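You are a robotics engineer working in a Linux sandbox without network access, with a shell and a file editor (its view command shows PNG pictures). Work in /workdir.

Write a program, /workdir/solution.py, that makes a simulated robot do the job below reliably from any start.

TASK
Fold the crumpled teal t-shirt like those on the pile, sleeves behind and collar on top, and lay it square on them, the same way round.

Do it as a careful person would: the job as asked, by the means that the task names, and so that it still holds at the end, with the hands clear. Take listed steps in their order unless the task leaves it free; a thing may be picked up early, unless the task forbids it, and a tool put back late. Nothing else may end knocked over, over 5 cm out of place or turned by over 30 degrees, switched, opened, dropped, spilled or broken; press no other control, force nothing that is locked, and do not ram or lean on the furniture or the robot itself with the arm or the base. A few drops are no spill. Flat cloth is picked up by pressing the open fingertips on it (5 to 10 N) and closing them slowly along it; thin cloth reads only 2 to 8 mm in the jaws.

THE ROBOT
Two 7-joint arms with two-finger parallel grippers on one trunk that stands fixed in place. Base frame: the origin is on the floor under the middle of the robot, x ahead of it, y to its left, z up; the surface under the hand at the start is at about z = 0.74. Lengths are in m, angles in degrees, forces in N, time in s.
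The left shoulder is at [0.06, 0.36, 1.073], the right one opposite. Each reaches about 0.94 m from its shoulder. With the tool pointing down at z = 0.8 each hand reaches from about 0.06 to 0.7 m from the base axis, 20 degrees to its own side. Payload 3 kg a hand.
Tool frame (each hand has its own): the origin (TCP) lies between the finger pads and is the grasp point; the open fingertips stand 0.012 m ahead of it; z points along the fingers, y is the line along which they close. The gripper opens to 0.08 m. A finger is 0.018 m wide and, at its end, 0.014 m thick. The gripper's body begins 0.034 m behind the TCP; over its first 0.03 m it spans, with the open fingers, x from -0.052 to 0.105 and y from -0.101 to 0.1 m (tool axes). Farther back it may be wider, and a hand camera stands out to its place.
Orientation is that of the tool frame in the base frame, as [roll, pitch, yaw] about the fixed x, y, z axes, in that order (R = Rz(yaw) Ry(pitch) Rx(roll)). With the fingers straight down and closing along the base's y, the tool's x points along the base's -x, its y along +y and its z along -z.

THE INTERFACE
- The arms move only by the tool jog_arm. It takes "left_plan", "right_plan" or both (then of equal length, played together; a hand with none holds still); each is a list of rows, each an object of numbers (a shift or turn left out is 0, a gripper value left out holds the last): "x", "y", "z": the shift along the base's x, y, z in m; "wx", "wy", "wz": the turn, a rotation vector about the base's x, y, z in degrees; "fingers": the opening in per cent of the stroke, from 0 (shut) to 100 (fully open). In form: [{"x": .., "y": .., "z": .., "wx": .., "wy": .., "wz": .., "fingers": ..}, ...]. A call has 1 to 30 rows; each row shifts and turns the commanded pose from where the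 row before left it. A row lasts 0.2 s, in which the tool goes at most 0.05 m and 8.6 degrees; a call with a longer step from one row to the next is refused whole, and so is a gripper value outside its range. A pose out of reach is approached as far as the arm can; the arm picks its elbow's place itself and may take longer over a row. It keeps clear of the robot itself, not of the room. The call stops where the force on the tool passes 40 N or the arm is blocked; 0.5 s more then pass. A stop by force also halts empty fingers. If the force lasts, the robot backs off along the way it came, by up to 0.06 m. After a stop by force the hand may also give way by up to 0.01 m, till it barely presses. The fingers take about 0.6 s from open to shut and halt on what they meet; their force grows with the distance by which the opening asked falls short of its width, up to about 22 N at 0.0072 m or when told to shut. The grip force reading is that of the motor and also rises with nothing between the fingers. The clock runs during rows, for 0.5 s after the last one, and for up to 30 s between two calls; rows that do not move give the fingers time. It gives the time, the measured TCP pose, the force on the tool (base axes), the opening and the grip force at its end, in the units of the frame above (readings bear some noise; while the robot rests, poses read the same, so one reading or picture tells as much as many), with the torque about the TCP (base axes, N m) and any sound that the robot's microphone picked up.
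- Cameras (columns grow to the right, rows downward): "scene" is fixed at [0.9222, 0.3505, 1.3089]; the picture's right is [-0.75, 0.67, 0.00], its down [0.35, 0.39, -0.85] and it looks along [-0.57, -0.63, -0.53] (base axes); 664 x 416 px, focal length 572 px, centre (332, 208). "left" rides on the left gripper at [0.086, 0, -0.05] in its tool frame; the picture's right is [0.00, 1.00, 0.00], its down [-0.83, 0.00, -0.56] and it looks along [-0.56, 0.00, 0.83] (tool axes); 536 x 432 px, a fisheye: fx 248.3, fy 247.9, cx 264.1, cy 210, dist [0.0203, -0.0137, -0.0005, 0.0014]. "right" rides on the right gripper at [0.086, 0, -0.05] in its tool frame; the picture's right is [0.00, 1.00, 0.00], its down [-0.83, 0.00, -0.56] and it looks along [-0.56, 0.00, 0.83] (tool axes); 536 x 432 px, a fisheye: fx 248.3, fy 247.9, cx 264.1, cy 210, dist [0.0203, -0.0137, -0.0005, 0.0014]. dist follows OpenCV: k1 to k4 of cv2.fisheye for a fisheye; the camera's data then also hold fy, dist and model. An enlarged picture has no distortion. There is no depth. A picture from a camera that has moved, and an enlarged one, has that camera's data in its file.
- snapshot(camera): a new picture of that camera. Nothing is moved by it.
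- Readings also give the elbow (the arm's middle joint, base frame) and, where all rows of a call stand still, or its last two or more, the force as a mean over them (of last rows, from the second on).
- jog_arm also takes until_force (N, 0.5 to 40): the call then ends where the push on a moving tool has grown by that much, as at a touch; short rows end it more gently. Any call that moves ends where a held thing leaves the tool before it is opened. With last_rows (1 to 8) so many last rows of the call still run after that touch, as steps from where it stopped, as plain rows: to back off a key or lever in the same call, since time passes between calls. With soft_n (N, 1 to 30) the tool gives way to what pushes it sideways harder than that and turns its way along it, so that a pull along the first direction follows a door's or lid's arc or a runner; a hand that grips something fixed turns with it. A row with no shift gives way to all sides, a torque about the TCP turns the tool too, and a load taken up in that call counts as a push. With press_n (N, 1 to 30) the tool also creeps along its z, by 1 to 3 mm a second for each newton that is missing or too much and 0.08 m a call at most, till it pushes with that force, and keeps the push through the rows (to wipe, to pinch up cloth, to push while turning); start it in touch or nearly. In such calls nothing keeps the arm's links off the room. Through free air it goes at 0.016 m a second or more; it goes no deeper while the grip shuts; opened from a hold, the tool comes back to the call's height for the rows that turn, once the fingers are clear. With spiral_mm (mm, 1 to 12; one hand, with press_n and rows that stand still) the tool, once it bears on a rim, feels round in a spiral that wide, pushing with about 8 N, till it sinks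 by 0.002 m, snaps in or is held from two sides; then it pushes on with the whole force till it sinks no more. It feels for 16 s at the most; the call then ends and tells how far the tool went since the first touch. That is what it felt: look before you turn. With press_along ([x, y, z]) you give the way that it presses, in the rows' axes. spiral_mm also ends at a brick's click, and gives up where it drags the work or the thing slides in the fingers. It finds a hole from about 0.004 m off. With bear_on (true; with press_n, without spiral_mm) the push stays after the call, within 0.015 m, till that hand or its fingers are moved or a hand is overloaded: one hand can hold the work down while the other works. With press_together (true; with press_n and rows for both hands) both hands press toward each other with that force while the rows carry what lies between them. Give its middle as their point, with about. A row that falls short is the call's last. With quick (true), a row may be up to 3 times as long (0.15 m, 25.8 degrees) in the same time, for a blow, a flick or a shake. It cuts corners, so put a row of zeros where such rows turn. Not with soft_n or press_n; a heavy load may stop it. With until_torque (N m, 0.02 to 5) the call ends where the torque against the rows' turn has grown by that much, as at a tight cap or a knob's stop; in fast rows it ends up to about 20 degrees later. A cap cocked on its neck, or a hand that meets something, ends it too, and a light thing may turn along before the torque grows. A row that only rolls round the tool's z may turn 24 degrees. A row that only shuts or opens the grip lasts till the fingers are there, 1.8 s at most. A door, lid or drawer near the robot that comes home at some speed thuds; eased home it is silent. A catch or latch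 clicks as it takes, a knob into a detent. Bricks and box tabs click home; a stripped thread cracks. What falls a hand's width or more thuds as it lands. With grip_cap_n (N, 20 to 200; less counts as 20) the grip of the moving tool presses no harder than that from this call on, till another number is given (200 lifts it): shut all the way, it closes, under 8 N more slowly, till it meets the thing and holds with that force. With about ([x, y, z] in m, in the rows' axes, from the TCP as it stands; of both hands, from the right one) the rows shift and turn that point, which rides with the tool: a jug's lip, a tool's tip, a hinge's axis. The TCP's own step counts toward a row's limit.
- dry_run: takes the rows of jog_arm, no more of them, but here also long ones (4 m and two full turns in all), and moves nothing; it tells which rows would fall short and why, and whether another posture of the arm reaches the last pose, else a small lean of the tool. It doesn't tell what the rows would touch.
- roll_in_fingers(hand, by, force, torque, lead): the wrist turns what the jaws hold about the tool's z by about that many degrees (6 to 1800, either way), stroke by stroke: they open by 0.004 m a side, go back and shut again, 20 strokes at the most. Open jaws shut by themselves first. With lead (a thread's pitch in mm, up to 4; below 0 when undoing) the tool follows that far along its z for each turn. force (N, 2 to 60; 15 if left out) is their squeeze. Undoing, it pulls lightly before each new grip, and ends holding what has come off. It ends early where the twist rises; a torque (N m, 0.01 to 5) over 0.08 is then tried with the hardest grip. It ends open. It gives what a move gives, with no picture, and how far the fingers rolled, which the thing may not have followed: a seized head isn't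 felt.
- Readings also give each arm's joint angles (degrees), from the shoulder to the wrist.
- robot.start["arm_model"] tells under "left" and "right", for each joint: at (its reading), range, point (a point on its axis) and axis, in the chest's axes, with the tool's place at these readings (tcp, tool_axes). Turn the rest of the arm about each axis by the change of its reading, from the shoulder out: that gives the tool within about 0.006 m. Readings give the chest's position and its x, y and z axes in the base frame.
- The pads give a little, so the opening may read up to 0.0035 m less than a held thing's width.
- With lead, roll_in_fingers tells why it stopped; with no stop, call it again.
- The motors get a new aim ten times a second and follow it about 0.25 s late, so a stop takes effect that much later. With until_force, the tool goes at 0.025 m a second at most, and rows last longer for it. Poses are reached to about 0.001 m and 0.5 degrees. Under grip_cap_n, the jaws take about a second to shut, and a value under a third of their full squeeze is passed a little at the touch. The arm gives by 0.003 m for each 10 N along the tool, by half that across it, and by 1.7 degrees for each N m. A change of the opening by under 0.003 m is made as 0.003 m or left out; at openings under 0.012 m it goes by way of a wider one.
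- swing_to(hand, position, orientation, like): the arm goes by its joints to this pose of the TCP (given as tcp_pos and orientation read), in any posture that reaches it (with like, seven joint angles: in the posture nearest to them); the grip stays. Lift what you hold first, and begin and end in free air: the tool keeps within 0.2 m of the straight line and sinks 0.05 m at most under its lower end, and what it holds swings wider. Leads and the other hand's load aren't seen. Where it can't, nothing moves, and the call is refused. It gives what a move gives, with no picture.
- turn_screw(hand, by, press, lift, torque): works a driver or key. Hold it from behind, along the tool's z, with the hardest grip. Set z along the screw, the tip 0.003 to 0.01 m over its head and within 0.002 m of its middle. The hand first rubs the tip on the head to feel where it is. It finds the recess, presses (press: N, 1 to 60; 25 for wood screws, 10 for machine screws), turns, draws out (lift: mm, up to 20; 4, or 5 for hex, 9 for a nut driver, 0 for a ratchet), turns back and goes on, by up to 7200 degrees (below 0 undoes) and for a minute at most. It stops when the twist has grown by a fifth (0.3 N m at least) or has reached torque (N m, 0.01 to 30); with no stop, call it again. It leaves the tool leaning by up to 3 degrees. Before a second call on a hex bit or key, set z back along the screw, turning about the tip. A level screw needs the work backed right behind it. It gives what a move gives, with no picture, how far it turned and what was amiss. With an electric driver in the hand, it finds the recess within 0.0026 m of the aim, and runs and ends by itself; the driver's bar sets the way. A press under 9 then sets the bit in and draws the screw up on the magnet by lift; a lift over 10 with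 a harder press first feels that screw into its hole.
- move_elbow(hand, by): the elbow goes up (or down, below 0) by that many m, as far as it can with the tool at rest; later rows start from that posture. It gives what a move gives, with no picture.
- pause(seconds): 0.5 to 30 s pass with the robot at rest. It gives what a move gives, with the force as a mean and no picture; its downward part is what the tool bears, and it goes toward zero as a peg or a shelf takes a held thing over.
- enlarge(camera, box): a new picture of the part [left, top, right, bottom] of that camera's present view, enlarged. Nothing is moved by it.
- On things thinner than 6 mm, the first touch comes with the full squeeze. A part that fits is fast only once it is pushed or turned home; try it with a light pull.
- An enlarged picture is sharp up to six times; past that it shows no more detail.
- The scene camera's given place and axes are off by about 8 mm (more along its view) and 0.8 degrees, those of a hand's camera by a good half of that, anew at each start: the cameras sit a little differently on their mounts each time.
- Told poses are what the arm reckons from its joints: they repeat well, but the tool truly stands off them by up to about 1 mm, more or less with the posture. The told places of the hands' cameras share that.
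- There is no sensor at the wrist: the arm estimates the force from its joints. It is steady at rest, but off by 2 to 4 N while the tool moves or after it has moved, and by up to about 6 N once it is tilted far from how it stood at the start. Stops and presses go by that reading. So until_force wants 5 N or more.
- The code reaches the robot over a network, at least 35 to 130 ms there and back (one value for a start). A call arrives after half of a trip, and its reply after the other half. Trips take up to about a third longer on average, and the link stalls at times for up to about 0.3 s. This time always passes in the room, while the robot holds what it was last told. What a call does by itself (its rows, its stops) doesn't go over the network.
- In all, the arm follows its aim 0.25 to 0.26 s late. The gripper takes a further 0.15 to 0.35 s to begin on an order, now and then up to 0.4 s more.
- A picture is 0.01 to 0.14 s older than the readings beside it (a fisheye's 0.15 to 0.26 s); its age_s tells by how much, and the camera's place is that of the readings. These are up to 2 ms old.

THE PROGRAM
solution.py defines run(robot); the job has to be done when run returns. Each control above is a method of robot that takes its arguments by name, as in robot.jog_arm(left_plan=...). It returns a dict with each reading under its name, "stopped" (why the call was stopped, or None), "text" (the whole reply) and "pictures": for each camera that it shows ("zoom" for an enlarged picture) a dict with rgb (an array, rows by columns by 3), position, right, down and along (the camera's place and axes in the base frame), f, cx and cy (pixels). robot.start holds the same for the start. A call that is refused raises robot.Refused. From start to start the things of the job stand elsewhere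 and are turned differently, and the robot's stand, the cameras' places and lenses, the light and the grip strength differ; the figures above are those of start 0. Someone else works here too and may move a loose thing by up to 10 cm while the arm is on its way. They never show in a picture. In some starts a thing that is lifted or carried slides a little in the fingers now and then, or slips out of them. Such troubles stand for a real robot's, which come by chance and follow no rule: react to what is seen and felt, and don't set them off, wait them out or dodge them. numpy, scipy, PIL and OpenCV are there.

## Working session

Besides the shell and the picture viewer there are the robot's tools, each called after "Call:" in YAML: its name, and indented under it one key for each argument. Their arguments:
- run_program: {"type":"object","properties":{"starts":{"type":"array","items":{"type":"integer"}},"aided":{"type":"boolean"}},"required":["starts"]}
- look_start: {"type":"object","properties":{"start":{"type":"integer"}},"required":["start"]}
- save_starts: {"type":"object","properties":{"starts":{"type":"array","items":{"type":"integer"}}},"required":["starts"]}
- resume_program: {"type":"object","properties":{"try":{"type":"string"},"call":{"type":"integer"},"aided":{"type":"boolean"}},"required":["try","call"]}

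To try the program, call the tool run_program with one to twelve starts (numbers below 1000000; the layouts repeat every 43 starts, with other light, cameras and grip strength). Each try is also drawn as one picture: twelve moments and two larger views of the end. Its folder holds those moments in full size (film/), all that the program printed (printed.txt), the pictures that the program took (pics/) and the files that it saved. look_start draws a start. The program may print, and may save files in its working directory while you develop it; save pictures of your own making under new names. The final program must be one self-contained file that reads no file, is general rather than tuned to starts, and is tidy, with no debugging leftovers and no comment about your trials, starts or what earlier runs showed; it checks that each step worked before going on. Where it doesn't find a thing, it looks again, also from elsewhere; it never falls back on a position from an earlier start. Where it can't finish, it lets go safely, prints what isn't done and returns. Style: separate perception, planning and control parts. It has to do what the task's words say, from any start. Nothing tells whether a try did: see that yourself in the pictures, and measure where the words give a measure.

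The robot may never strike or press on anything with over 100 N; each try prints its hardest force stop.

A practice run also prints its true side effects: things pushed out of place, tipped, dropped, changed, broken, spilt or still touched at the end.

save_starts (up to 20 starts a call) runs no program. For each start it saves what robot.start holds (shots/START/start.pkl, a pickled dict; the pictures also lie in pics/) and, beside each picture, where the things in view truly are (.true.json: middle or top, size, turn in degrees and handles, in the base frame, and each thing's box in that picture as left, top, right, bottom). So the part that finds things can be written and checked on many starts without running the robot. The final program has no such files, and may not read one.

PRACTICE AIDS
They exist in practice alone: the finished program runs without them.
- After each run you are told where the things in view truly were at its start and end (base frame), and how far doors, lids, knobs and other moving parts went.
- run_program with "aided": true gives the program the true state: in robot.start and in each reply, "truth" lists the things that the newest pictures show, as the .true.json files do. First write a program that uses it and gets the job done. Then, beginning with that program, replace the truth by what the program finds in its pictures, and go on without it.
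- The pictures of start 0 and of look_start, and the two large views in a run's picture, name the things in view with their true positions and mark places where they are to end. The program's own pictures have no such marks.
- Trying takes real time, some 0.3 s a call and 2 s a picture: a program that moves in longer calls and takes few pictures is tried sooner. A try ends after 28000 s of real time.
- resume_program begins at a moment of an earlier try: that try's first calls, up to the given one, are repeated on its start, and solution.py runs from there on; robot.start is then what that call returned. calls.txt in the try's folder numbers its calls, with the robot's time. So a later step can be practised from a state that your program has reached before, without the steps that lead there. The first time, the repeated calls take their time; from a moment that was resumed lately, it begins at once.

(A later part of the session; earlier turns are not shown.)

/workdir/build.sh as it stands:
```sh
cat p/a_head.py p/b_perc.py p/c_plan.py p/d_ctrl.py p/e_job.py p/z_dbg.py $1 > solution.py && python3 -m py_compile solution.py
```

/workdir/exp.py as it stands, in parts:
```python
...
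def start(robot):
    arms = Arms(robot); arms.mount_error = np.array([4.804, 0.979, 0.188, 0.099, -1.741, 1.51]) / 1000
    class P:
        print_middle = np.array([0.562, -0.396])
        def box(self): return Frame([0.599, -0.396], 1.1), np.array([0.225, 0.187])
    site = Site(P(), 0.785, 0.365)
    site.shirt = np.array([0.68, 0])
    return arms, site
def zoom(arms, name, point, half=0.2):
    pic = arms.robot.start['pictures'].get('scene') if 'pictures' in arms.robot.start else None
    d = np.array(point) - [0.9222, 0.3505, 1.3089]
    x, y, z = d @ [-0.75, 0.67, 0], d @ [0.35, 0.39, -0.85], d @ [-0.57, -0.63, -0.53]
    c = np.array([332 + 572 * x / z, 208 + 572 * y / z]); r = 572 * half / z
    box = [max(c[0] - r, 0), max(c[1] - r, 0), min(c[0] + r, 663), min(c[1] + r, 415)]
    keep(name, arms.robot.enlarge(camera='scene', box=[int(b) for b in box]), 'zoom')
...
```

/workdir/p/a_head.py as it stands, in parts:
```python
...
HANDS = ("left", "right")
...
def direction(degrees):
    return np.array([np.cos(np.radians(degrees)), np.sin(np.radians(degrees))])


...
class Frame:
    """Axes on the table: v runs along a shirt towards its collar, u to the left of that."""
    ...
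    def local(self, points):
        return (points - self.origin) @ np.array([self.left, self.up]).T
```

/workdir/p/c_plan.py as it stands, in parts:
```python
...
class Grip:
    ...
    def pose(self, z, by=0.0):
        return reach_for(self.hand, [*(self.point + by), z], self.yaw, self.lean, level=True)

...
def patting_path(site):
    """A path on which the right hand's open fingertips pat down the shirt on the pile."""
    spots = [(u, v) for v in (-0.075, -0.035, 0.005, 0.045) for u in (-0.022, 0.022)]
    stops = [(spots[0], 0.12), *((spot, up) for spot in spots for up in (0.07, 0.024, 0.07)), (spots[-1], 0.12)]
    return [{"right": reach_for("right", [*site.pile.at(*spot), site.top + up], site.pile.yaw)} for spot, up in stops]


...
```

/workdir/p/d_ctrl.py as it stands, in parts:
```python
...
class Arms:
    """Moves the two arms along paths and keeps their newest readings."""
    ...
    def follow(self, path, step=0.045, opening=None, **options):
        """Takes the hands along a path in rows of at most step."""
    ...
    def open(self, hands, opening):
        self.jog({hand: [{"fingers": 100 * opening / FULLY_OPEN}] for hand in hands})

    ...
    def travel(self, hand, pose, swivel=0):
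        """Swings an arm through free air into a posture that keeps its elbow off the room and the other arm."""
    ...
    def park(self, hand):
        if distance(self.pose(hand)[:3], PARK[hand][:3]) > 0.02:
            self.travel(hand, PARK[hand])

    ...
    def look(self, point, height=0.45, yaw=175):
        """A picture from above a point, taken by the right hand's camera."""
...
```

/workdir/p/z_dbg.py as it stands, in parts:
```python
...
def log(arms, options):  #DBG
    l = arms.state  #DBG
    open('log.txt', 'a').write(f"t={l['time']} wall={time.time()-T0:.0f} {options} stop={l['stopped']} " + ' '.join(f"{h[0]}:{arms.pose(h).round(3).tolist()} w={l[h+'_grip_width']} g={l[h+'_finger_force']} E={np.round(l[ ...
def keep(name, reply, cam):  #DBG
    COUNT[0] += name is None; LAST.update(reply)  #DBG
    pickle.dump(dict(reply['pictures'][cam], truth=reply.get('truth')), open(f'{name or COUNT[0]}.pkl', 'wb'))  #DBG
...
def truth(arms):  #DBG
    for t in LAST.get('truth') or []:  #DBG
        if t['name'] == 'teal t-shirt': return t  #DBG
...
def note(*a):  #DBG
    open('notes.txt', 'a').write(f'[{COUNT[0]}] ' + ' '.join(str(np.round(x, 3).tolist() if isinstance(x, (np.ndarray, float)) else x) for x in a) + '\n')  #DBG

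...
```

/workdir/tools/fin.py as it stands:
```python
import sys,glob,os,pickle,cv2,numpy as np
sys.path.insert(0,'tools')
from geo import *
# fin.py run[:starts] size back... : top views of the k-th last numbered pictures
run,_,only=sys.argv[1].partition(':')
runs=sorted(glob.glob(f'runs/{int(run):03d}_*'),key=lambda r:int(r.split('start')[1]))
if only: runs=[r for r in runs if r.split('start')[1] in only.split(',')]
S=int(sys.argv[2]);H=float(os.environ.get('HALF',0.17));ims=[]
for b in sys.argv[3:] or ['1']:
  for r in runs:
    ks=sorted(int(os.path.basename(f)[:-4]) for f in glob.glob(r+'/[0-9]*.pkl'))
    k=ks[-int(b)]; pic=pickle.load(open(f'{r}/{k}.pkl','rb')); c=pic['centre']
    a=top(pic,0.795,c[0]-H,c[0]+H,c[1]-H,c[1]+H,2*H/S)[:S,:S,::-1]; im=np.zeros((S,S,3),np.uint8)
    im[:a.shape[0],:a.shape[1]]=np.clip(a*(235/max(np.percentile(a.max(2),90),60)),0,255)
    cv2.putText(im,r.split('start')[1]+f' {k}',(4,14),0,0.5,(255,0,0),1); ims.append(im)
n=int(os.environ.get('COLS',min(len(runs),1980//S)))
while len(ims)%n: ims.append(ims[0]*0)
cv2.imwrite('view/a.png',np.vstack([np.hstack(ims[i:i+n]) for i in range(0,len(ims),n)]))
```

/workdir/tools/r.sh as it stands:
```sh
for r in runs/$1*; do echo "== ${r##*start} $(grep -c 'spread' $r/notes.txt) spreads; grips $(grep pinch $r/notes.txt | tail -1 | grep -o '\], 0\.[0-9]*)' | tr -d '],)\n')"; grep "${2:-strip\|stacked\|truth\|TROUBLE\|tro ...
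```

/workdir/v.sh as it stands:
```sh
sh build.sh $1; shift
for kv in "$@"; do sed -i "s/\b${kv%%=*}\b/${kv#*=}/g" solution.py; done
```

Call:
run_program:
  starts: [45,65,12,3,13,7,9,21]
  aided: true

```text
start 45: the program ran to its end; ended at 378 s after 153 calls; force stops 0; side effects: none; picture: runs/062_start45/film.png
truly, at the start (base frame, m): teal t-shirt middle [0.484, -0.093, 0.766], its own corners (two of the hem, then the upper outer ends) [[0.429, -0.194, 0.742], [0.418, -0.02, 0.747], [0.475, -0.052, 0.741], [0.479, -0.139, 0.741]], the middle of its top edge [0.5, -0.024, 0.751], 22% lying open; folded teal t-shirt middle [0.5, -0.397, 0.771], turned -89.0 degrees; folded teal t-shirt middle [0.51, -0.393, 0.75], turned -91.0 degrees
truly, at the end (base frame, m): teal t-shirt middle [0.477, -0.391, 0.795], its own corners (two of the hem, then the upper outer ends) [[0.566, -0.345, 0.79], [0.534, -0.421, 0.797], [0.533, -0.404, 0.798], [0.518, -0.384, 0.795]], the middle of its top edge [0.595, -0.382, 0.783], 29% lying open; folded teal t-shirt middle [0.497, -0.391, 0.771], turned -92.0 degrees; folded teal t-shirt middle [0.504, -0.397, 0.75], turned -93.0 degrees
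The shirt lies folded on the pile.

start 65: the program ran to its end; ended at 419 s after 173 calls; force stops 0; side effects: none; picture: runs/062_start65/film.png
truly, at the start (base frame, m): teal t-shirt middle [0.482, -0.086, 0.766], its own corners (two of the hem, then the upper outer ends) [[0.403, -0.169, 0.742], [0.438, 0.002, 0.747], [0.484, -0.044, 0.741], [0.465, -0.129, 0.741]], the middle of its top edge [0.516, -0.024, 0.751], 22% lying open; folded teal t-shirt middle [0.5, -0.397, 0.771], turned -89.0 degrees; folded teal t-shirt middle [0.51, -0.393, 0.75], turned -91.0 degrees
truly, at the end (base frame, m): teal t-shirt middle [0.481, -0.393, 0.798], its own corners (two of the hem, then the upper outer ends) [[0.553, -0.332, 0.783], [0.536, -0.438, 0.787], [0.537, -0.389, 0.787], [0.539, -0.378, 0.791]], the middle of its top edge [0.608, -0.398, 0.788], 28% lying open; folded teal t-shirt middle [0.498, -0.393, 0.771], turned -92.0 degrees; folded teal t-shirt middle [0.505, -0.398, 0.75], turned -93.0 degrees
The shirt lies folded on the pile.

start 12: the program ran to its end; ended at 949 s after 380 calls; force stops 0; side effects: none; picture: runs/062_start12/film.png
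truly, at the start (base frame, m): teal t-shirt middle [0.489, -0.149, 0.766], its own corners (two of the hem, then the upper outer ends) [[0.401, -0.222, 0.742], [0.454, -0.057, 0.747], [0.495, -0.107, 0.741], [0.467, -0.19, 0.741]], the middle of its top edge [0.529, -0.09, 0.751], 22% lying open; folded teal t-shirt middle [0.5, -0.447, 0.771], turned -89.0 degrees; folded teal t-shirt middle [0.51, -0.443, 0.75], turned -91.0 degrees
truly, at the end (base frame, m): teal t-shirt middle [0.477, -0.441, 0.798], its own corners (two of the hem, then the upper outer ends) [[0.554, -0.39, 0.785], [0.529, -0.481, 0.79], [0.524, -0.461, 0.783], [0.528, -0.415, 0.793]], the middle of its top edge [0.593, -0.44, 0.783], 27% lying open; folded teal t-shirt middle [0.496, -0.441, 0.771], turned -91.0 degrees; folded teal t-shirt middle [0.503, -0.446, 0.75], turned -93.0 degrees
Spreading the shirt anew: stopped in row 4 (left hand): the held thing left the tool; the commanded pose is now the measured one.
The shirt lies folded on the pile.

start 3: the program ran to its end; ended at 407 s after 161 calls; force stops 0; side effects: none; picture: runs/062_start3/film.png
truly, at the start (base frame, m): teal t-shirt middle [0.516, -0.213, 0.766], its own corners (two of the hem, then the upper outer ends) [[0.428, -0.287, 0.742], [0.481, -0.121, 0.747], [0.522, -0.171, 0.741], [0.494, -0.254, 0.741]], the middle of its top edge [0.556, -0.154, 0.751], 22% lying open; folded teal t-shirt middle [0.55, -0.497, 0.771], turned -89.0 degrees; folded teal t-shirt middle [0.56, -0.493, 0.75], turned -91.0 degrees
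truly, at the end (base frame, m): teal t-shirt middle [0.528, -0.489, 0.796], its own corners (two of the hem, then the upper outer ends) [[0.596, -0.422, 0.784], [0.613, -0.531, 0.786], [0.543, -0.515, 0.798], [0.574, -0.479, 0.795]], the middle of its top edge [0.642, -0.487, 0.783], 28% lying open; folded teal t-shirt middle [0.548, -0.494, 0.771], turned -92.0 degrees; shaft oiler middle [0.405, 0.688, 0.781], turned -97.0 degrees; grease pot middle [0.473, 0.688, 0.763], turned -83.0 degrees; folded teal t-shirt middle [0.555, -0.499, 0.75], turned -93.0 degrees
The shirt lies folded on the pile.

start 13: the program ran to its end; ended at 1024 s after 405 calls; force stops 0; side effects: none; picture: runs/062_start13/film.png
truly, at the start (base frame, m): teal t-shirt middle [0.732, -0.153, 0.766], its own corners (two of the hem, then the upper outer ends) [[0.666, -0.246, 0.742], [0.676, -0.072, 0.747], [0.728, -0.11, 0.741], [0.721, -0.197, 0.741]], the middle of its top edge [0.756, -0.086, 0.751], 22% lying open; folded teal t-shirt middle [0.7, -0.447, 0.771], turned -89.0 degrees; folded teal t-shirt middle [0.71, -0.443, 0.75], turned -91.0 degrees
truly, at the end (base frame, m): teal t-shirt middle [0.666, -0.453, 0.795], its own corners (two of the hem, then the upper outer ends) [[0.756, -0.406, 0.801], [0.752, -0.484, 0.791], [0.731, -0.484, 0.798], [0.698, -0.452, 0.8]], the middle of its top edge [0.771, -0.447, 0.784], 27% lying open
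This go failed: the shirt sticks out over the pile.
This go failed: the shirt sticks out over the pile.
Not done: the shirt does not lie neatly folded on the pile.

start 7: the program ran to its end; ended at 1007 s after 398 calls; force stops 0; side effects: none; picture: runs/062_start7/film.png
truly, at the start (base frame, m): teal t-shirt middle [0.699, -0.203, 0.766], its own corners (two of the hem, then the upper outer ends) [[0.688, -0.318, 0.742], [0.609, -0.163, 0.747], [0.673, -0.17, 0.741], [0.712, -0.248, 0.741]], the middle of its top edge [0.685, -0.134, 0.751], 22% lying open; folded teal t-shirt middle [0.65, -0.497, 0.771], turned -89.0 degrees; folded teal t-shirt middle [0.66, -0.493, 0.75], turned -91.0 degrees
truly, at the end (base frame, m): teal t-shirt middle [0.578, -0.505, 0.79], its own corners (two of the hem, then the upper outer ends) [[0.675, -0.472, 0.792], [0.63, -0.572, 0.789], [0.629, -0.53, 0.789], [0.621, -0.486, 0.796]], the middle of its top edge [0.693, -0.505, 0.783], 27% lying open; shaft oiler middle [0.505, 0.688, 0.781], turned -97.0 degrees
This go failed: the shirt sticks out over the pile.
This go failed: the shirt does not lie folded on the pile.
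Not done: the shirt does not lie neatly folded on the pile.

start 9: the program ran to its end; ended at 394 s after 153 calls; force stops 0; side effects: none; picture: runs/062_start9/film.png
truly, at the start (base frame, m): teal t-shirt middle [0.617, -0.253, 0.766], its own corners (two of the hem, then the upper outer ends) [[0.61, -0.368, 0.742], [0.526, -0.216, 0.747], [0.591, -0.22, 0.741], [0.632, -0.297, 0.741]], the middle of its top edge [0.601, -0.184, 0.751], 22% lying open; folded teal t-shirt middle [0.55, -0.547, 0.771], turned -89.0 degrees; folded teal t-shirt middle [0.56, -0.543, 0.75], turned -91.0 degrees
truly, at the end (base frame, m): teal t-shirt middle [0.528, -0.542, 0.797], its own corners (two of the hem, then the upper outer ends) [[0.601, -0.498, 0.783], [0.599, -0.589, 0.791], [0.594, -0.554, 0.785], [0.577, -0.512, 0.797]], the middle of its top edge [0.651, -0.547, 0.783], 26% lying open; shaft oiler middle [0.405, 0.638, 0.781], turned -97.0 degrees; grease pot middle [0.473, 0.638, 0.763], turned -83.0 degrees; cell tester middle [0.541, 0.638, 0.772], turned -76.0 degrees
The shirt lies folded on the pile.

start 21: the program ran to its end; ended at 392 s after 154 calls; force stops 0; side effects: none; picture: runs/062_start21/film.png
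truly, at the start (base frame, m): teal t-shirt middle [0.555, -0.22, 0.766], its own corners (two of the hem, then the upper outer ends) [[0.489, -0.313, 0.742], [0.498, -0.139, 0.747], [0.551, -0.178, 0.741], [0.545, -0.264, 0.741]], the middle of its top edge [0.579, -0.153, 0.751], 22% lying open; folded teal t-shirt middle [0.5, -0.497, 0.771], turned -89.0 degrees; folded teal t-shirt middle [0.51, -0.493, 0.75], turned -91.0 degrees
truly, at the end (base frame, m): teal t-shirt middle [0.472, -0.494, 0.797], its own corners (two of the hem, then the upper outer ends) [[0.53, -0.458, 0.783], [0.532, -0.543, 0.786], [0.528, -0.508, 0.788], [0.517, -0.486, 0.794]], the middle of its top edge [0.598, -0.477, 0.783], 29% lying open; folded teal t-shirt middle [0.501, -0.493, 0.771], turned -93.0 degrees; shaft oiler middle [0.355, 0.688, 0.781], turned -97.0 degrees; folded teal t-shirt middle [0.508, -0.499, 0.75], turned -93.0 degrees; grease pot middle [0.423, 0.688, 0.763], turned -83.0 degrees; cell tester middle [0.491, 0.688, 0.772], turned -76.0 degrees
The shirt lies folded on the pile.
```

```bash
cd /workdir; sh tools/r.sh 062 "strip\|stacked\|truth\|TROUBLE\|trouble\|Error\|push .*stopped\|felt" 170; for s in 12 13 7 65; do echo $s $(grep -o "spread [a-z]*" runs/062_start$s/notes.txt | cut -d' ' -f2); done; python3 tools/fin.py 62 240 1 2 3
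```

```text
== 12 18 spreads; grips  0.0073 0.0046
[1] felt .78 [.0,2.7,.1]
[9] trouble stopped in row 4 (left hand): the held thing left the tool; the commanded pose is now the measured one
[27] strip [[-.084,-.083,-.083,-.084,-.084,-.084,-.083,-.085],[.089,.083,.083,.084,.082,.081,.083,.086]] [-.003,.294]
[28]   push .227 .144 stopped in row 4 (right hand): the force on the tool changed by as much as was asked; the commanded pose now lies on the row's line,as far along as 
[32]   truth [[.069,-.119],[-.083,-.113],[-.094,.091],[.09,.089]] neck [.004,.094] .822 est [.001,-.002]
[32] stacked [-.097,.091,-.12,.107] [-.004,-.004] .869
[34]   truth [[.07,-.118],[-.082,-.116],[-.096,.089],[.088,.089]] neck [.003,.097] .822 est [.0,-.002]
[34] stacked [-.097,.091,-.12,.108] [-.001,-.004] .875
== 13 13 spreads; grips  0.0073 0.0067
[1] felt .775 [-3.2,.2,4.6]
[12] strip [[-.092,-.088,-.087,-.085,-.086,-.084,-.086,-.087],[.086,.088,.085,.083,.081,.08,.082,.088]] [.003,.29]
[17]   truth [[.069,-.134],[-.09,-.141],[-.088,.075],[.093,.064]] neck [.005,.078] .815 est [.001,-.002]
[17] stacked [-.102,.088,-.138,.1] [-.005,-.021] .877
[17] TROUBLE the shirt sticks out over the pile
[33] strip [[-.086,-.087,-.086,-.085,-.084,-.083,-.084,-.085],[.084,.087,.084,.081,.082,.081,.084,.087]] [.004,.293]
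[38]   truth [[-.09,-.13],[-.105,.058],[.081,.071],[.085,-.127]] neck [.001,.072] .819 est [-.0,-.001]
[38] stacked [-.1,.09,-.132,.1] [.0,-.024] .899
[38] TROUBLE the shirt sticks out over the pile
[39]   push .241 .124 stopped in row 5 (right hand): the force on the tool changed by as much as was asked; the commanded pose now lies on the row's line,as far along as 
== 21 4 spreads; grips  0.0057 0.0062
[1] felt .801 [-.5,-.4,2.3]
[12] strip [[-.083,-.078,-.079,-.076,-.077,-.082,-.087,-.088],[.085,.08,.079,.078,.081,.082,.087,.088]] [.005,.289]
[16]   truth [[.071,-.132],[-.085,-.124],[-.091,.078],[.1,.077]] neck [.021,.095] .822 est [.001,-.002]
[16] stacked [-.096,.096,-.127,.103] [.009,-.016] .903
[18]   truth [[.07,-.132],[-.086,-.126],[-.094,.078],[.1,.076]] neck [.021,.096] .821 est [-.002,-.002]
[18] stacked [-.095,.096,-.126,.103] [.014,-.012] .904
== 3 4 spreads; grips  0.007 0.0042
[1] felt .778 [3.0,.7,1.7]
[12] strip [[-.073,-.077,-.082,-.088,-.091,-.09,-.092,-.089],[.099,.085,.082,.083,.083,.084,.084,.089]] [.0,.289]
[13]   push .272 .123 stopped in row 4 (right hand): the force on the tool changed by as much as was asked; the commanded pose now lies on the row's line,as far along as 
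[17]   truth [[.09,-.113],[-.088,-.115],[-.077,.087],[.099,.081]] neck [.012,.092] .82 est [.001,-.003]
[17] stacked [-.093,.102,-.118,.103] [.007,-.008] .879
[19]   truth [[.089,-.112],[-.089,-.115],[-.079,.087],[.097,.081]] neck [.01,.094] .82 est [-.002,-.002]
[19] stacked [-.092,.1,-.118,.102] [.011,-.005] .893
== 45 4 spreads; grips  0.0071 0.0078
[1] felt .778 [-1.3,-.5,.3]
[12] strip [[-.086,-.087,-.086,-.086,-.087,-.086,-.086,-.087],[.09,.087,.086,.086,.087,.085,.086,.088]] [.001,.29]
[16]   truth [[.09,-.113],[-.094,-.107],[-.072,.099],[.102,.081]] neck [.014,.098] .814 est [.002,-.004]
[16] stacked [-.096,.1,-.121,.111] [.006,-.002] .882
[18]   truth [[.09,-.113],[-.096,-.107],[-.073,.099],[.102,.081]] neck [.012,.098] .814 est [.004,-.003]
[18] stacked [-.099,.095,-.122,.108] [.004,-.003] .894
== 65 4 spreads; grips  0.0065 0.0063
[1] felt .778 [-1.7,1.5,6.9]
[12] strip [[-.084,-.08,-.079,-.081,-.081,-.084,-.088,-.087],[.094,.082,.081,.081,.082,.084,.086,.091]] [.004,.281]
[13]   push .192 .036 stopped in row 2 (right hand): the force on the tool changed by as much as was asked; the commanded pose now lies on the row's line,as far along as 
[17]   truth [[.076,-.111],[-.08,-.109],[-.087,.095],[.089,.087]] neck [-.001,.109] .825 est [.0,-.001]
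[17] stacked [-.098,.101,-.121,.113] [.001,.003] .85
[17]   push .194 .109 stopped in row 4 (right hand): the force on the tool changed by as much as was asked; the commanded pose now lies on the row's line,as far along as 
[20]   truth [[.075,-.112],[-.081,-.109],[-.088,.094],[.091,.087]] neck [-.001,.11] .825 est [.0,-.001]
[20] stacked [-.101,.098,-.119,.109] [.004,.002] .861
== 7 14 spreads; grips  0.0072 0.0086
[1] felt .783 [-1.1,-2.8,1.4]
[12] strip [[-.089,-.089,-.088,-.09,-.09,-.091,-.089,-.089],[.089,.09,.088,.086,.085,.083,.083,.09]] [-.004,.289]
[16]   truth [[.095,-.157],[-.072,-.142],[-.069,.039],[.111,.034]] neck [.022,.046] .814 est [.0,-.003]
[16] stacked [-.087,.115,-.143,.102] [.018,-.057] .866
[16] TROUBLE the shirt sticks out over the pile
[32] strip [[-.088,-.089,-.09,-.091,-.091,-.09,-.093,-.094],[.094,.091,.09,.089,.089,.09,.093,.096]] [.009,.283]
[33]   push .274 .08 stopped in row 3 (right hand): the force on the tool changed by as much as was asked; the commanded pose now lies on the row's line,as far along as t
[38] TROUBLE the shirt does not lie folded on the pile
== 9 4 spreads; grips  0.0065 0.006
[1] felt .776 [-.4,-.5,4.1]
[12] strip [[-.088,-.077,-.082,-.083,-.083,-.084,-.087,-.086],[.086,.079,.08,.082,.081,.084,.085,.088]] [.0,.286]
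[16]   truth [[.081,-.12],[-.075,-.111],[-.085,.093],[.087,.09]] neck [.002,.101] .824 est [.001,-.002]
[16] stacked [-.088,.088,-.12,.109] [-.001,-.002] .905
[18]   truth [[.08,-.121],[-.077,-.111],[-.088,.092],[.087,.089]] neck [.001,.102] .824 est [-.002,-.003]
[18] stacked [-.089,.088,-.119,.109] [.002,.002] .904
12 trail ends side hem trail ends side hem turn sleeves trail ends sleeves hem turn sleeves sleeves hem
13 trail ends side hem trail ends hem ends side trail ends sleeves hem
7 trail ends side hem trail ends side hem ends side hem ends side hem
65 trail ends side hem
```

View /workdir/view/a.png

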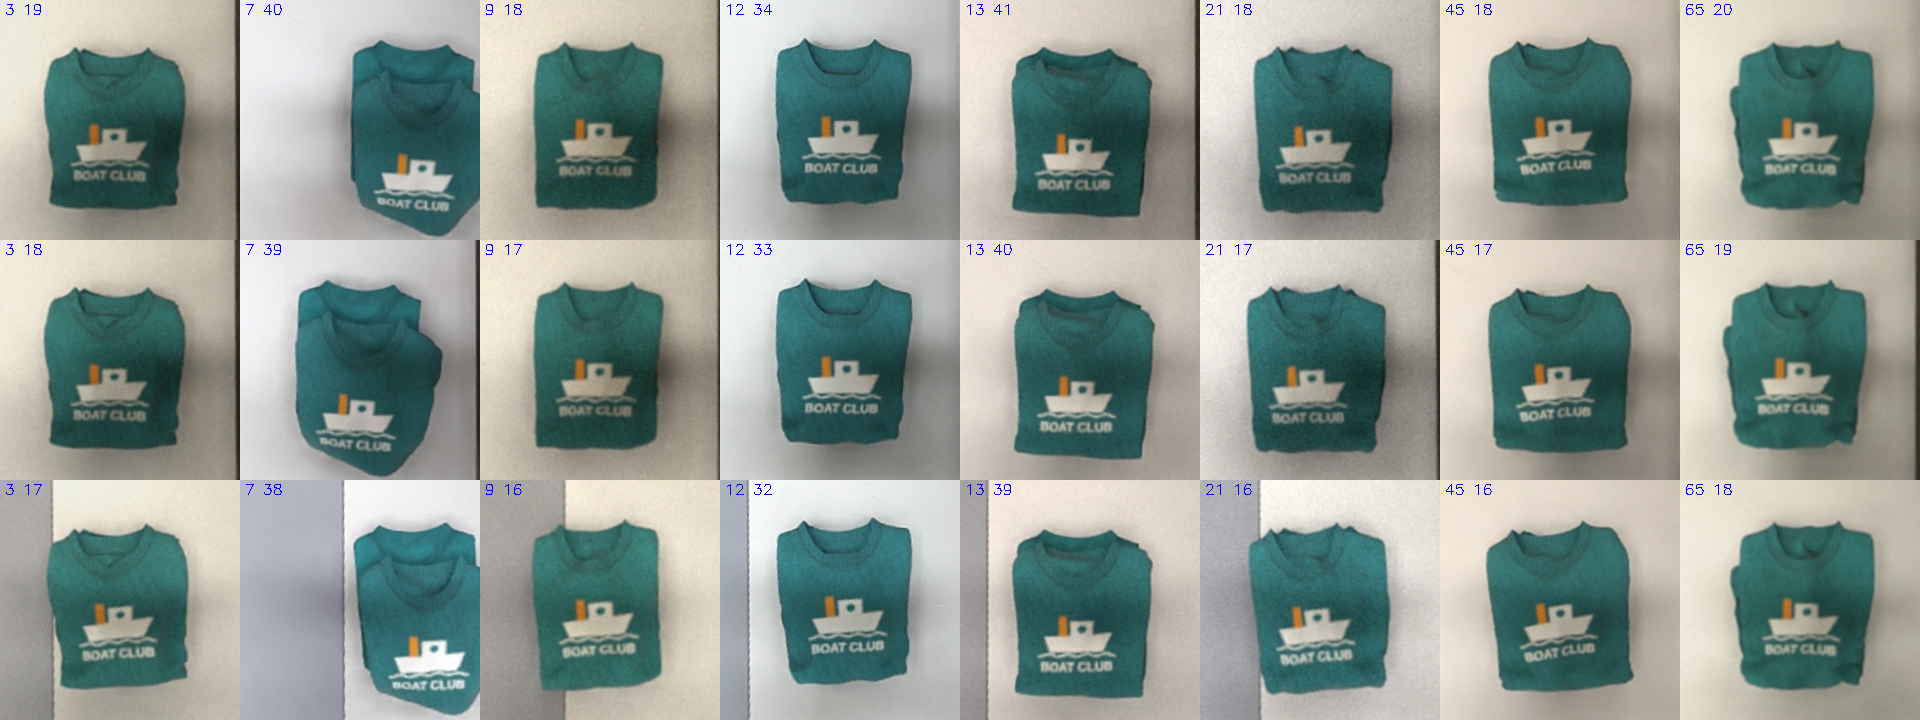

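```bash
cd /workdir; for s in 7 45; do n=$(grep -n "press_n" runs/062_start$s/log.txt | sed -n '8p' | cut -d: -f1); sed -n "$n,$((n+5))p" runs/062_start$s/log.txt | sed 's/, /,/g; s/wall=[0-9]*//; s/E=[^ ]* //g' | cut -c1-300; done; grep -n "press_n" runs/062_start7/calls.txt | cut -c1-120 | sed -n '1,10p'
```

```text
t=318.2  {'press_n': 7} stop=None l:[0.657,0.052,0.759,-87.985,0.709,-17.386] w=0.0065 g=11.6 q3=17.1 r:[0.66,-0.057,0.758,91.571,-0.264,16.699] w=0.0076 g=13.1 q3=4.0 
t=325.1  {} stop=None l:[0.629,-0.155,0.862,-87.861,1.011,-21.978] w=0.0065 g=11.2 q3=21.0 r:[0.633,-0.267,0.862,92.339,-1.1,22.274] w=0.0072 g=11.3 q3=0.8 
t=326.5  {} stop=None l:[0.574,-0.158,0.809,-87.822,1.216,-21.97] w=0.0065 g=10.7 q3=20.0 r:[0.577,-0.269,0.808,92.42,-1.036,22.276] w=0.0072 g=11.5 q3=4.3 
t=332.1  {} stop=None l:[0.573,-0.158,0.808,-87.819,0.742,-21.988] w=0.0173 g=0.0 q3=20.2 r:[0.577,-0.27,0.808,92.42,-1.036,22.276] w=0.0173 g=0.0 q3=4.3 
t=333.8  {} stop=None l:[0.55,-0.158,0.908,-87.661,1.08,-21.774] w=0.0166 g=0.0 q3=22.5 r:[0.554,-0.27,0.908,92.239,-1.053,22.076] w=0.0173 g=0.0 q3=2.6 
t=336.9  swing left [-11.0,-47.0,-0.0,155.0,-0.0,72.0,-56.0] [-10.0,-47.0,-1.0,155.0,-0.0,72.0,-56.0] stop=None l:[0.36,0.42,1.1,-45.0,0.141,0.0] w=0.0166 g=0.0 q3=-0.7 r:[0.553,-0.27,0.908,92.259,-1.156,22.072] w=0.0173 g=0.1 q3=2.6 
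t=311.5  {'press_n': 7} stop=None l:[0.653,0.044,0.759,-91.509,0.129,-17.21] w=0.0071 g=16.4 q3=18.6 r:[0.649,-0.065,0.758,88.169,0.75,17.385] w=0.0078 g=12.8 q3=4.4 
t=318.0  {} stop=None l:[0.457,-0.155,0.847,-87.777,0.469,-21.898] w=0.007 g=16.1 q3=25.3 r:[0.462,-0.267,0.846,92.461,-0.751,21.888] w=0.0077 g=11.7 q3=3.6 
t=319.2  {} stop=None l:[0.42,-0.157,0.809,-87.777,0.469,-21.898] w=0.0071 g=16.6 q3=23.7 r:[0.425,-0.269,0.808,92.442,-0.644,21.792] w=0.0077 g=12.4 q3=6.5 
t=320.4  {} stop=None l:[0.419,-0.157,0.808,-87.777,0.469,-21.898] w=0.017 g=0.0 q3=23.7 r:[0.424,-0.269,0.807,92.442,-0.644,21.792] w=0.0167 g=0.2 q3=6.6 
t=322.3  {} stop=None l:[0.396,-0.158,0.907,-87.3,1.041,-22.075] w=0.0172 g=0.0 q3=27.7 r:[0.401,-0.271,0.908,92.339,-1.088,21.974] w=0.0167 g=0.1 q3=2.0 
t=325.0  swing left [-11.0,-46.0,-0.0,155.0,0.0,72.0,-56.0] [-11.0,-46.0,-1.0,155.0,-0.0,71.0,-56.0] stop=None l:[0.36,0.42,1.1,-44.8,0.07,0.071] w=0.0172 g=0.0 q3=-0.6 r:[0.401,-0.27,0.908,92.339,-1.088,21.974] w=0.0167 g=0.1 q3=2.0 
```

```bash
cd /workdir; head -3 runs/062_start7/calls.txt | cut -c1-200; grep -n " 31[0-9]\.\| 32[0-9]\.\| 33[0-9]\.\| 34[0-9]\." runs/062_start7/calls.txt | cut -c1-200; grep "cal \|pushed" runs/062_start7/notes.txt | head -3; for r in runs/062* runs/057* runs/059*; do python3 - $r <<'E'
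import sys,re
L=open(sys.argv[1]+'/log.txt').read().split('\n'); out=[]
for a,b in zip(L,L[1:]):
    m=re.findall(r'w=([\d.]+)',a); n=re.findall(r'w=([\d.]+)',b)
    z=re.findall(r'l:\[[^,]*,[^,]*, ([\d.]+)',b)
    if len(m)==2 and len(n)==2 and float(m[0])<0.012 and 0.016<float(n[0])<0.018 and 0.79<float(z[0])<0.83:
        out.append(round(float(b.split()[0][2:])-float(a.split()[0][2:]),1))
print(sys.argv[1][5:],out,end='; ')
E
done
```

```text
1 3.0 s swing_to
2 7.8 s swing_to
3 8.6 s jog_arm
126:126 311.8 s jog_arm
127:127 318.2 s jog_arm
128:128 325.1 s jog_arm
129:129 326.5 s jog_arm
130:130 332.1 s jog_arm
131:131 333.8 s jog_arm
132:132 336.9 s swing_to
133:133 340.7 s swing_to
134:134 347.3 s jog_arm
[5] cal 4 [5.778, 2.628, -7.453, -3.627, -4.844, -4.422] 0.784 0.318 pile [0.648, -0.497] 2.203 [0.225, 0.186, 0.003, -0.036] edges [0.413, 0.411, 0.411, 0.413, 0.413, 0.411]
[14] pushed [0.0, 1.0] 0.285 [0.651, -0.211] 2.337 True
[19] pushed [-0.0, -1.0] 0.286 [0.648, -0.498] -1.273 True
062_start12 [5.5]; 062_start13 [1.1, 1.4]; 062_start21 [1.5]; 062_start3 [1.1]; 062_start45 [1.2]; 062_start65 [1.0]; 062_start7 [5.6, 5.6]; 062_start9 [5.6]; 057_start1 [3.0]; 057_start10 [5.7]; 057_start16 [2.1]; 057_start19 [6.5]; 057_start22 [2.8]; 057_start23 [1.2]; 057_start27 [1.2]; 057_start34 [7.3]; 059_start12 [3.0, 7.1]; 059_start13 [7.0]; 059_start25 [6.5]; 059_start3 [7.2, 7.0]; 059_start44 [2.7]; 059_start45 [7.3]; 059_start65 [6.4]; 059_start8 [6.5]; 
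```

```bash
cd /workdir; cat > exp_r.py <<'E'
def shots(arms, tag):
    zoom(arms, tag + 's', [0.63, -0.21, 0.82], 0.17)
    for h in HANDS: keep(tag + h[0], arms.robot.snapshot(camera=h), h)
    t = truth(arms); note(tag, t and (t['neck'], t['centre'], t['top_z']))
def main(robot):
    arms = Arms(robot)
    shots(arms, 'a')
    arms.open(HANDS, 0.017); note(arms.state['text'][-600:])
    shots(arms, 'b')
    def by(d): arms.follow([{h: arms.pose(h) + [*d, 0, 0, 0] for h in HANDS}])
    by([-0.02, 0, 0.01]); shots(arms, 'c')
    by([-0.005, 0, 0.086]); shots(arms, 'd')
E
cat exp_h.py exp_r.py > exp.py; sh build.sh exp.py
```

```text
(no output)
```

Call:
resume_program:
  try: "runs/062_start7"
  call: 129
  aided: true

```text
start 7: the program ran to its end; ended at 331 s after 15 calls; force stops 0; side effects: ts pile was pushed out of place; picture: runs/063_start7/film.png
truly, at the start (base frame, m): teal t-shirt middle [0.699, -0.203, 0.766], its own corners (two of the hem, then the upper outer ends) [[0.688, -0.318, 0.742], [0.609, -0.163, 0.747], [0.673, -0.17, 0.741], [0.712, -0.248, 0.741]], the middle of its top edge [0.685, -0.134, 0.751], 22% lying open; folded teal t-shirt middle [0.65, -0.497, 0.771], turned -89.0 degrees; folded teal t-shirt middle [0.66, -0.493, 0.75], turned -91.0 degrees
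truly, at the end (base frame, m): teal t-shirt middle [0.632, -0.214, 0.799], its own corners (two of the hem, then the upper outer ends) [[0.723, -0.16, 0.789], [0.702, -0.281, 0.787], [0.68, -0.23, 0.798], [0.684, -0.176, 0.798]], the middle of its top edge [0.741, -0.212, 0.783], 27% lying open; folded teal t-shirt middle [0.654, -0.211, 0.771], turned -89.0 degrees; folded teal t-shirt middle [0.664, -0.213, 0.75], turned -89.0 degrees
```

```bash
cd /workdir; cat runs/063_start7/notes.txt | cut -c1-500; cut -c1-20 runs/063_start7/log.txt; COLS=4 python3 tools/m.py 63 440 as bs cs ds al bl cl dl ar br cr dr
```

```text
[0] a ([0.753, -0.21, 0.783], [0.647, -0.212, 0.799], 0.828)
[0] 21, 1.2221]
right_tcp_pos: [0.5766, -0.2696, 0.8074]
right_orientation: [179.6, 22.3, -87.7]
right_wrist_force: [-1.2, -1.4, -0.2]
right_mean force: [-0.17, -0.56, 0.04]
right_wrist_torque: [0.13, -0.12, 0.15]
right_grip_width: 0.0166
right_finger_force: 0.0
right_joint angles: [2.5, 24.6, 4.4, 129.5, 41.7, 31.6, -122.8]
right_elbow: [0.266, -0.3451, 1.326]
left joints allow a turn about the tool's z of: [190.0, -200.0]
right joints allow a turn about the tool's z of: [250.0, -160.0]
chest position: [-0.0002, 0.0001, 1.073]
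chest axes: [[1.0, 0.0, 0.0001], [0.0, 1.0, 0.0], [-0.0001, 0.0, 1.0]]
[0] b ([0.754, -0.211, 0.783], [0.648, -0.212, 0.799], 0.825)
[0] c ([0.74, -0.212, 0.783], [0.633, -0.213, 0.8], 0.833)
[0] d ([0.741, -0.212, 0.783], [0.632, -0.214, 0.799], 0.823)
t=327.6 wall=633 {} 
t=328.9 wall=642 {} 
t=330.3 wall=652 {} 
```

View /workdir/view/a.png

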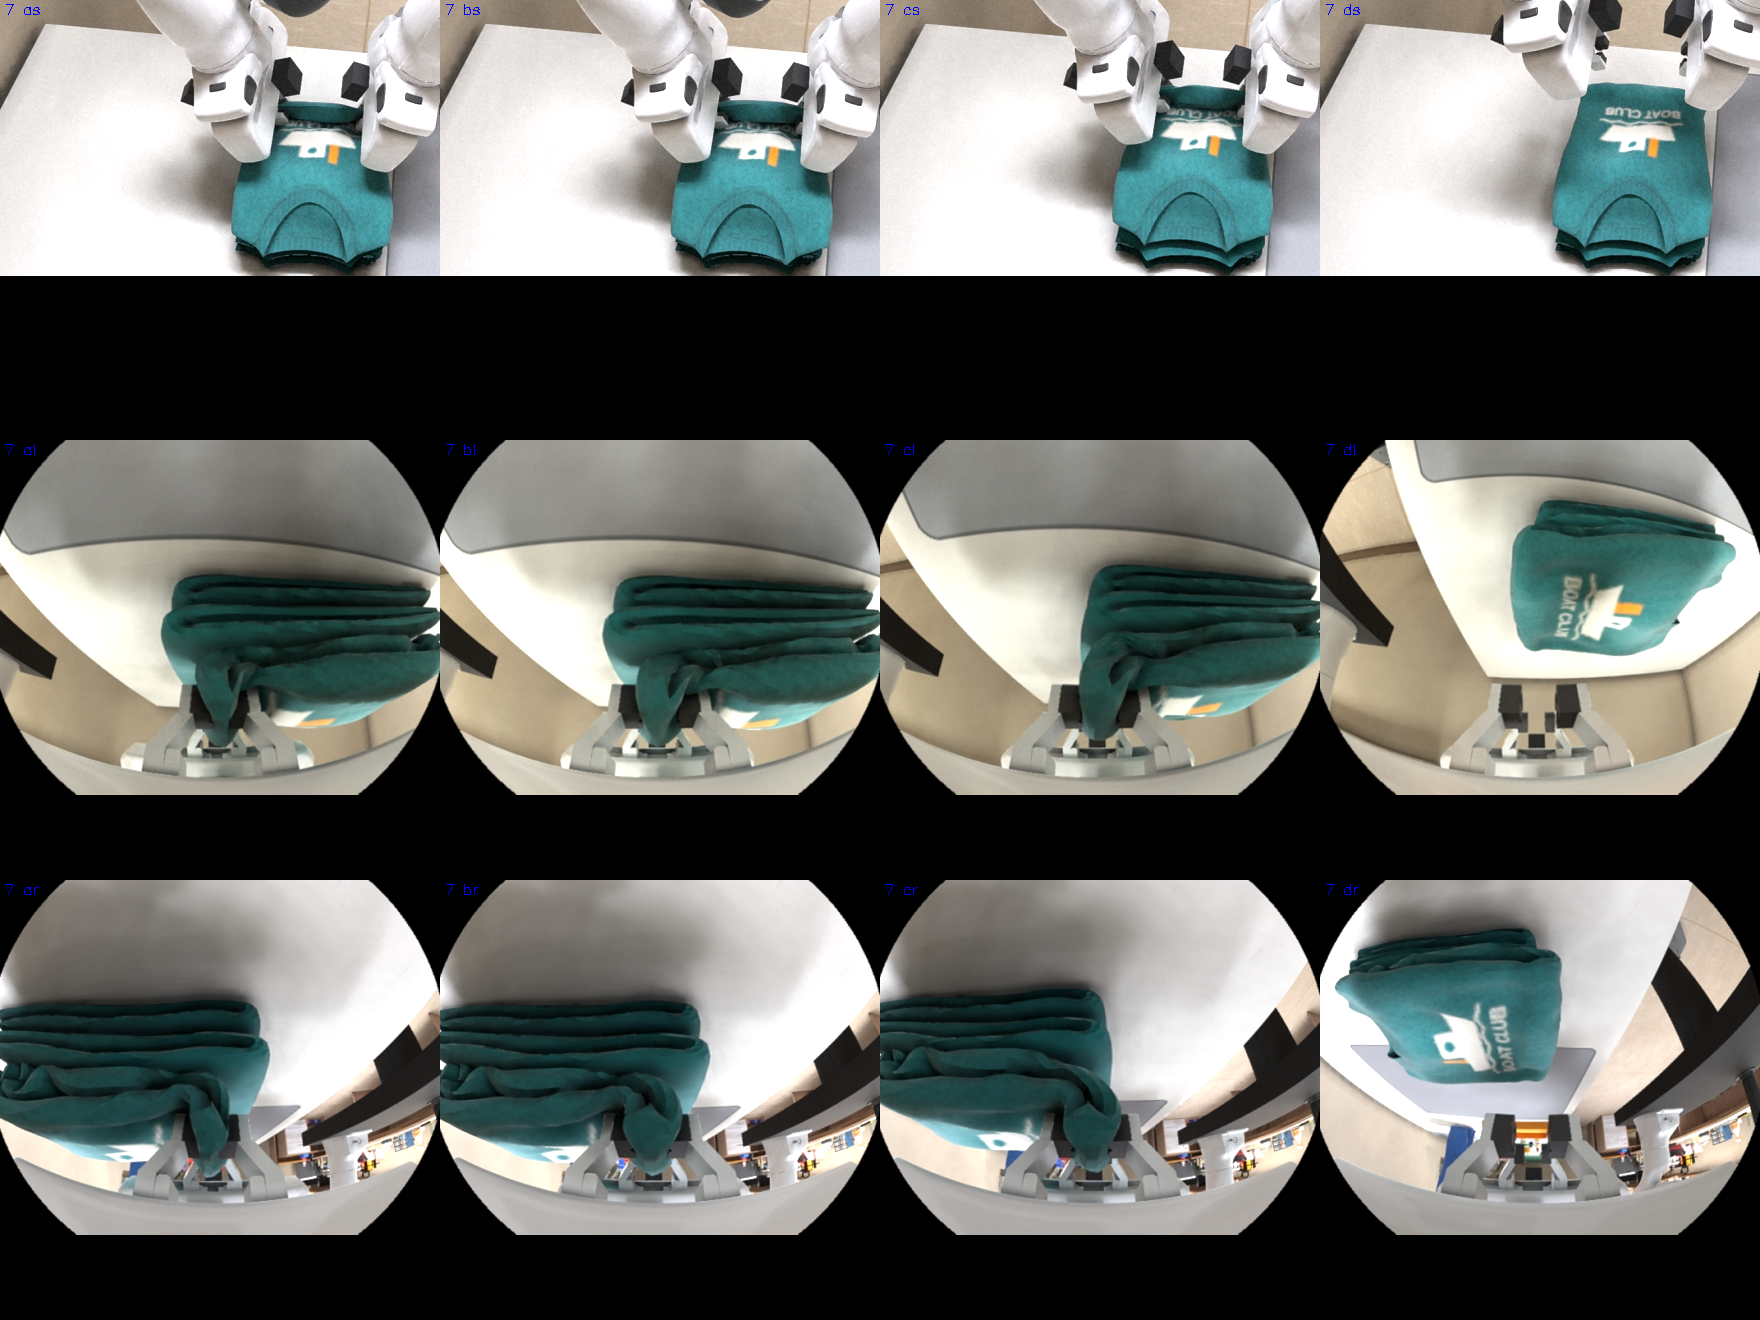

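```bash
cd /workdir; cat > exp_r.py <<'E'
def shots(arms, tag, cams=HANDS):
    zoom(arms, tag + 's', [0.63, -0.21, 0.82], 0.17)
    t = truth(arms); note(tag, t and (t['neck'], t['centre'], t['top_z']))
    for h in cams: keep(tag + h[0], arms.robot.snapshot(camera=h), h)
def main(robot):
    arms, site = start(robot); site.pile = Frame([0.651, -0.211], 2.337); site.top = 0.784
    def by(*ds): arms.follow([{h: arms.pose(h) + [*d, 0, 0, 0] for h in HANDS} for d in ds])
    arms.open(HANDS, 0.017); note(arms.state['text'][:300])
    by([-0.02, 0, 0.01], [-0.025, 0, 0.096]); shots(arms, 'a')
    pats = patting_path(site)
    arms.park("left"); shots(arms, 'b', ['right'])
    arms.travel("right", pats[0]["right"]); shots(arms, 'c', ['right'])
    arms.follow(pats[1:], step=0.025, opening=0.065); shots(arms, 'd', ['right'])
E
cat exp_h.py exp_r.py > exp.py; sh build.sh exp.py
```

```text
(no output)
```

Call:
resume_program:
  try: "runs/062_start7"
  call: 129
  aided: true

```text
start 7: the program ran to its end; ended at 351 s after 15 calls; force stops 0; side effects: ts pile was pushed out of place; picture: runs/064_start7/film.png
truly, at the start (base frame, m): teal t-shirt middle [0.699, -0.203, 0.766], its own corners (two of the hem, then the upper outer ends) [[0.688, -0.318, 0.742], [0.609, -0.163, 0.747], [0.673, -0.17, 0.741], [0.712, -0.248, 0.741]], the middle of its top edge [0.685, -0.134, 0.751], 22% lying open; folded teal t-shirt middle [0.65, -0.497, 0.771], turned -89.0 degrees; folded teal t-shirt middle [0.66, -0.493, 0.75], turned -91.0 degrees
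truly, at the end (base frame, m): teal t-shirt middle [0.631, -0.214, 0.796], its own corners (two of the hem, then the upper outer ends) [[0.724, -0.159, 0.787], [0.703, -0.281, 0.785], [0.681, -0.229, 0.794], [0.683, -0.177, 0.794]], the middle of its top edge [0.744, -0.212, 0.783], 27% lying open; folded teal t-shirt middle [0.654, -0.211, 0.771], turned -89.0 degrees; folded teal t-shirt middle [0.664, -0.213, 0.75], turned -89.0 degrees
```

```bash
cd /workdir; cat runs/064_start7/notes.txt | cut -c1-300; cut -c1-20 runs/064_start7/log.txt; COLS=4 python3 tools/m.py 64 400 as bs cs ds ar br cr dr
```

```text
[0] time: 327.3
left_tcp_pos: [0.5728, -0.158, 0.8077]
left_orientation: [-179.9, 22.1, 92.2]
left_wrist_force: [0.8, 0.3, 2.2]
left_mean force: [1.68, 0.34, 2.05]
left_wrist_torque: [-0.17, 0.21, -0.23]
left_grip_width: 0.0169
left_finger_force: 0.1
left_joint angles: [25.2, 48.9, 21.0, 95.1, 2.9, 23.6
[0] a ([0.74, -0.212, 0.783], [0.631, -0.214, 0.798], 0.823)
[0] b ([0.74, -0.212, 0.783], [0.631, -0.214, 0.798], 0.823)
[0] c ([0.74, -0.212, 0.783], [0.631, -0.214, 0.798], 0.823)
[0] d ([0.744, -0.212, 0.783], [0.631, -0.214, 0.796], 0.816)
t=327.3 wall=22 {} s
t=329.2 wall=30 {} s
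t=333.4 wall=35 swin
t=338.1 wall=38 swin
t=344.9 wall=60 {} s
t=350.3 wall=78 {} s
```

```bash
cd /workdir; grep "^t=326.5\|^t=332.1\|^t=333.8" runs/062_start7/log.txt | sed 's/, /,/g'; sed -n 128,131p runs/062_start7/calls.txt; ls runs/062_start7 | grep -v "pkl\|marks"; ls runs/062_start7/film; python3 - <<'E'
import re,glob,collections
D=collections.defaultdict(list)
for r in glob.glob('runs/062*'):
    L=open(r+'/log.txt').read().split('\n')
    for a,b in zip(L,L[1:]):
        m=re.findall(r'w=([\d.]+)',a); n=re.findall(r'w=([\d.]+)',b)
        z=re.findall(r'r:\[[^,]*,[^,]*, ([\d.]+)',b)
        if len(m)==2 and len(n)==2 and float(m[1])<0.012 and 0.016<float(n[1])<0.024:
            D[(round(float(n[1]),2),round(float(z[0]),2))].append(round(float(b.split()[0][2:])-float(a.split()[0][2:]),1))
for k,v in D.items(): print(k,v)
E
```

```text
t=326.5 wall=787 {} stop=None l:[0.574,-0.158,0.809,-87.822,1.216,-21.97] w=0.0065 g=10.7 E=[0.31,0.21,1.22] q3=20.0 r:[0.577,-0.269,0.808,92.42,-1.036,22.276] w=0.0072 g=11.5 E=[0.27,-0.34,1.33] q3=4.3 
t=332.1 wall=828 {} stop=None l:[0.573,-0.158,0.808,-87.819,0.742,-21.988] w=0.0173 g=0.0 E=[0.31,0.21,1.22] q3=20.2 r:[0.577,-0.27,0.808,92.42,-1.036,22.276] w=0.0173 g=0.0 E=[0.27,-0.34,1.33] q3=4.3 
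t=333.8 wall=841 {} stop=None l:[0.55,-0.158,0.908,-87.661,1.08,-21.774] w=0.0166 g=0.0 E=[0.27,0.23,1.29] q3=22.5 r:[0.554,-0.27,0.908,92.239,-1.053,22.076] w=0.0173 g=0.0 E=[0.18,-0.35,1.38] q3=2.6 
128 325.1 s jog_arm
129 326.5 s jog_arm
130 332.1 s jog_arm
131 333.8 s jog_arm
calls.txt
film
film.png
log.txt
notes.txt
pics
printed.txt
solution.py
00_0s.png
01_43s.png
02_71s.png
03_114s.png
04_170s.png
05_244s.png
06_308s.png
07_438s.png
08_615s.png
09_804s.png
10_895s.png
11_1007s.png
(0.02, 0.77) [2.0, 1.2, 1.2, 1.2, 1.0, 1.0, 5.5, 1.2, 1.2, 5.5, 1.2, 1.2, 2.0, 5.6, 1.1, 1.0]
(0.02, 0.76) [1.2, 2.0, 1.2, 1.2, 1.2, 1.2, 1.2, 1.9, 2.0, 1.2, 1.2, 2.1, 1.2, 1.0, 1.2, 5.6, 1.2, 1.2, 1.2, 1.2, 1.9, 1.1, 1.0, 1.8, 1.1, 1.9, 1.4, 1.0, 1.2, 1.2, 2.0, 2.0, 1.2, 2.1, 1.1, 1.9, 1.1, 5.6, 1.2, 6.4, 5.6, 5.5, 1.9, 1.9, 1.9, 1.1, 2.7, 1.2, 1.1, 1.1, 1.2, 1.9, 5.6, 1.2, 1.2, 1.2, 1.1, 1.1, 1.7, 2.1, 6.3, 1.2, 1.9, 1.4, 6.3, 1.2, 1.2, 2.1]
(0.02, 0.81) [5.6, 5.6, 1.1, 1.0, 1.2, 5.6, 5.5, 1.5, 1.1, 1.4]
```

```bash
cd /workdir; cat > exp_r.py <<'E'
def report(arms, site, tag, cam='right'):
    keep(tag, arms.robot.snapshot(camera=cam), cam)
    t = truth(arms)
    if t: note(tag, 'neck', site.pile.local(np.array(t['neck'][:2])), 'corners', site.pile.local(np.array(t['corners'])[:, :2]), t['top_z'])
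def main(robot):
    arms, site = start(robot); site.top = 0.784
    p = (arms.pose('left') + arms.pose('right'))[:2] / 2; yaw = (arms.pose('left') + arms.pose('right'))[3] / 2
    site.pile = Frame(p - (0.038 - 0.1125) * direction(yaw), yaw)
    base = {h: arms.pose(h) for h in HANDS}
    def by(ds, opening=None, step=0.045): arms.follow([{h: base[h] + [*(d[0] * site.pile.up), d[1], 0, 0, 0] for h in HANDS} for d in ds], opening=opening, step=step)
    V = VARIANT
    if V == 1:
        arms.open(HANDS, 0.017)
        by([(-0.012, 0)], 0.041); report(arms, site, 'a')
        by([(-0.027, 0.01)]); report(arms, site, 'b')
        by([(-0.035, 0.096)])
    if V == 2:
        arms.open(HANDS, 0.03); report(arms, site, 'a')
        by([(-0.005, 0.02)]); report(arms, site, 'b')
        by([(-0.02, 0.096)])
    if V == 3:
        arms.open(HANDS, 0.03); report(arms, site, 'a')
        by([(-0.024, 0.012)]); report(arms, site, 'b')
        by([(-0.03, 0.096)])
    report(arms, site, 'c')
    pats = patting_path(site)
    arms.park("left")
    arms.travel("right", pats[0]["right"])
    arms.follow(pats[1:], step=0.025, opening=0.065)
    arms.look(site.pile.origin); report(arms, site, 'd')
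E
cat exp_h.py exp_r.py > exp.py; sh v.sh exp.py VARIANT=1
```

```text
(no output)
```

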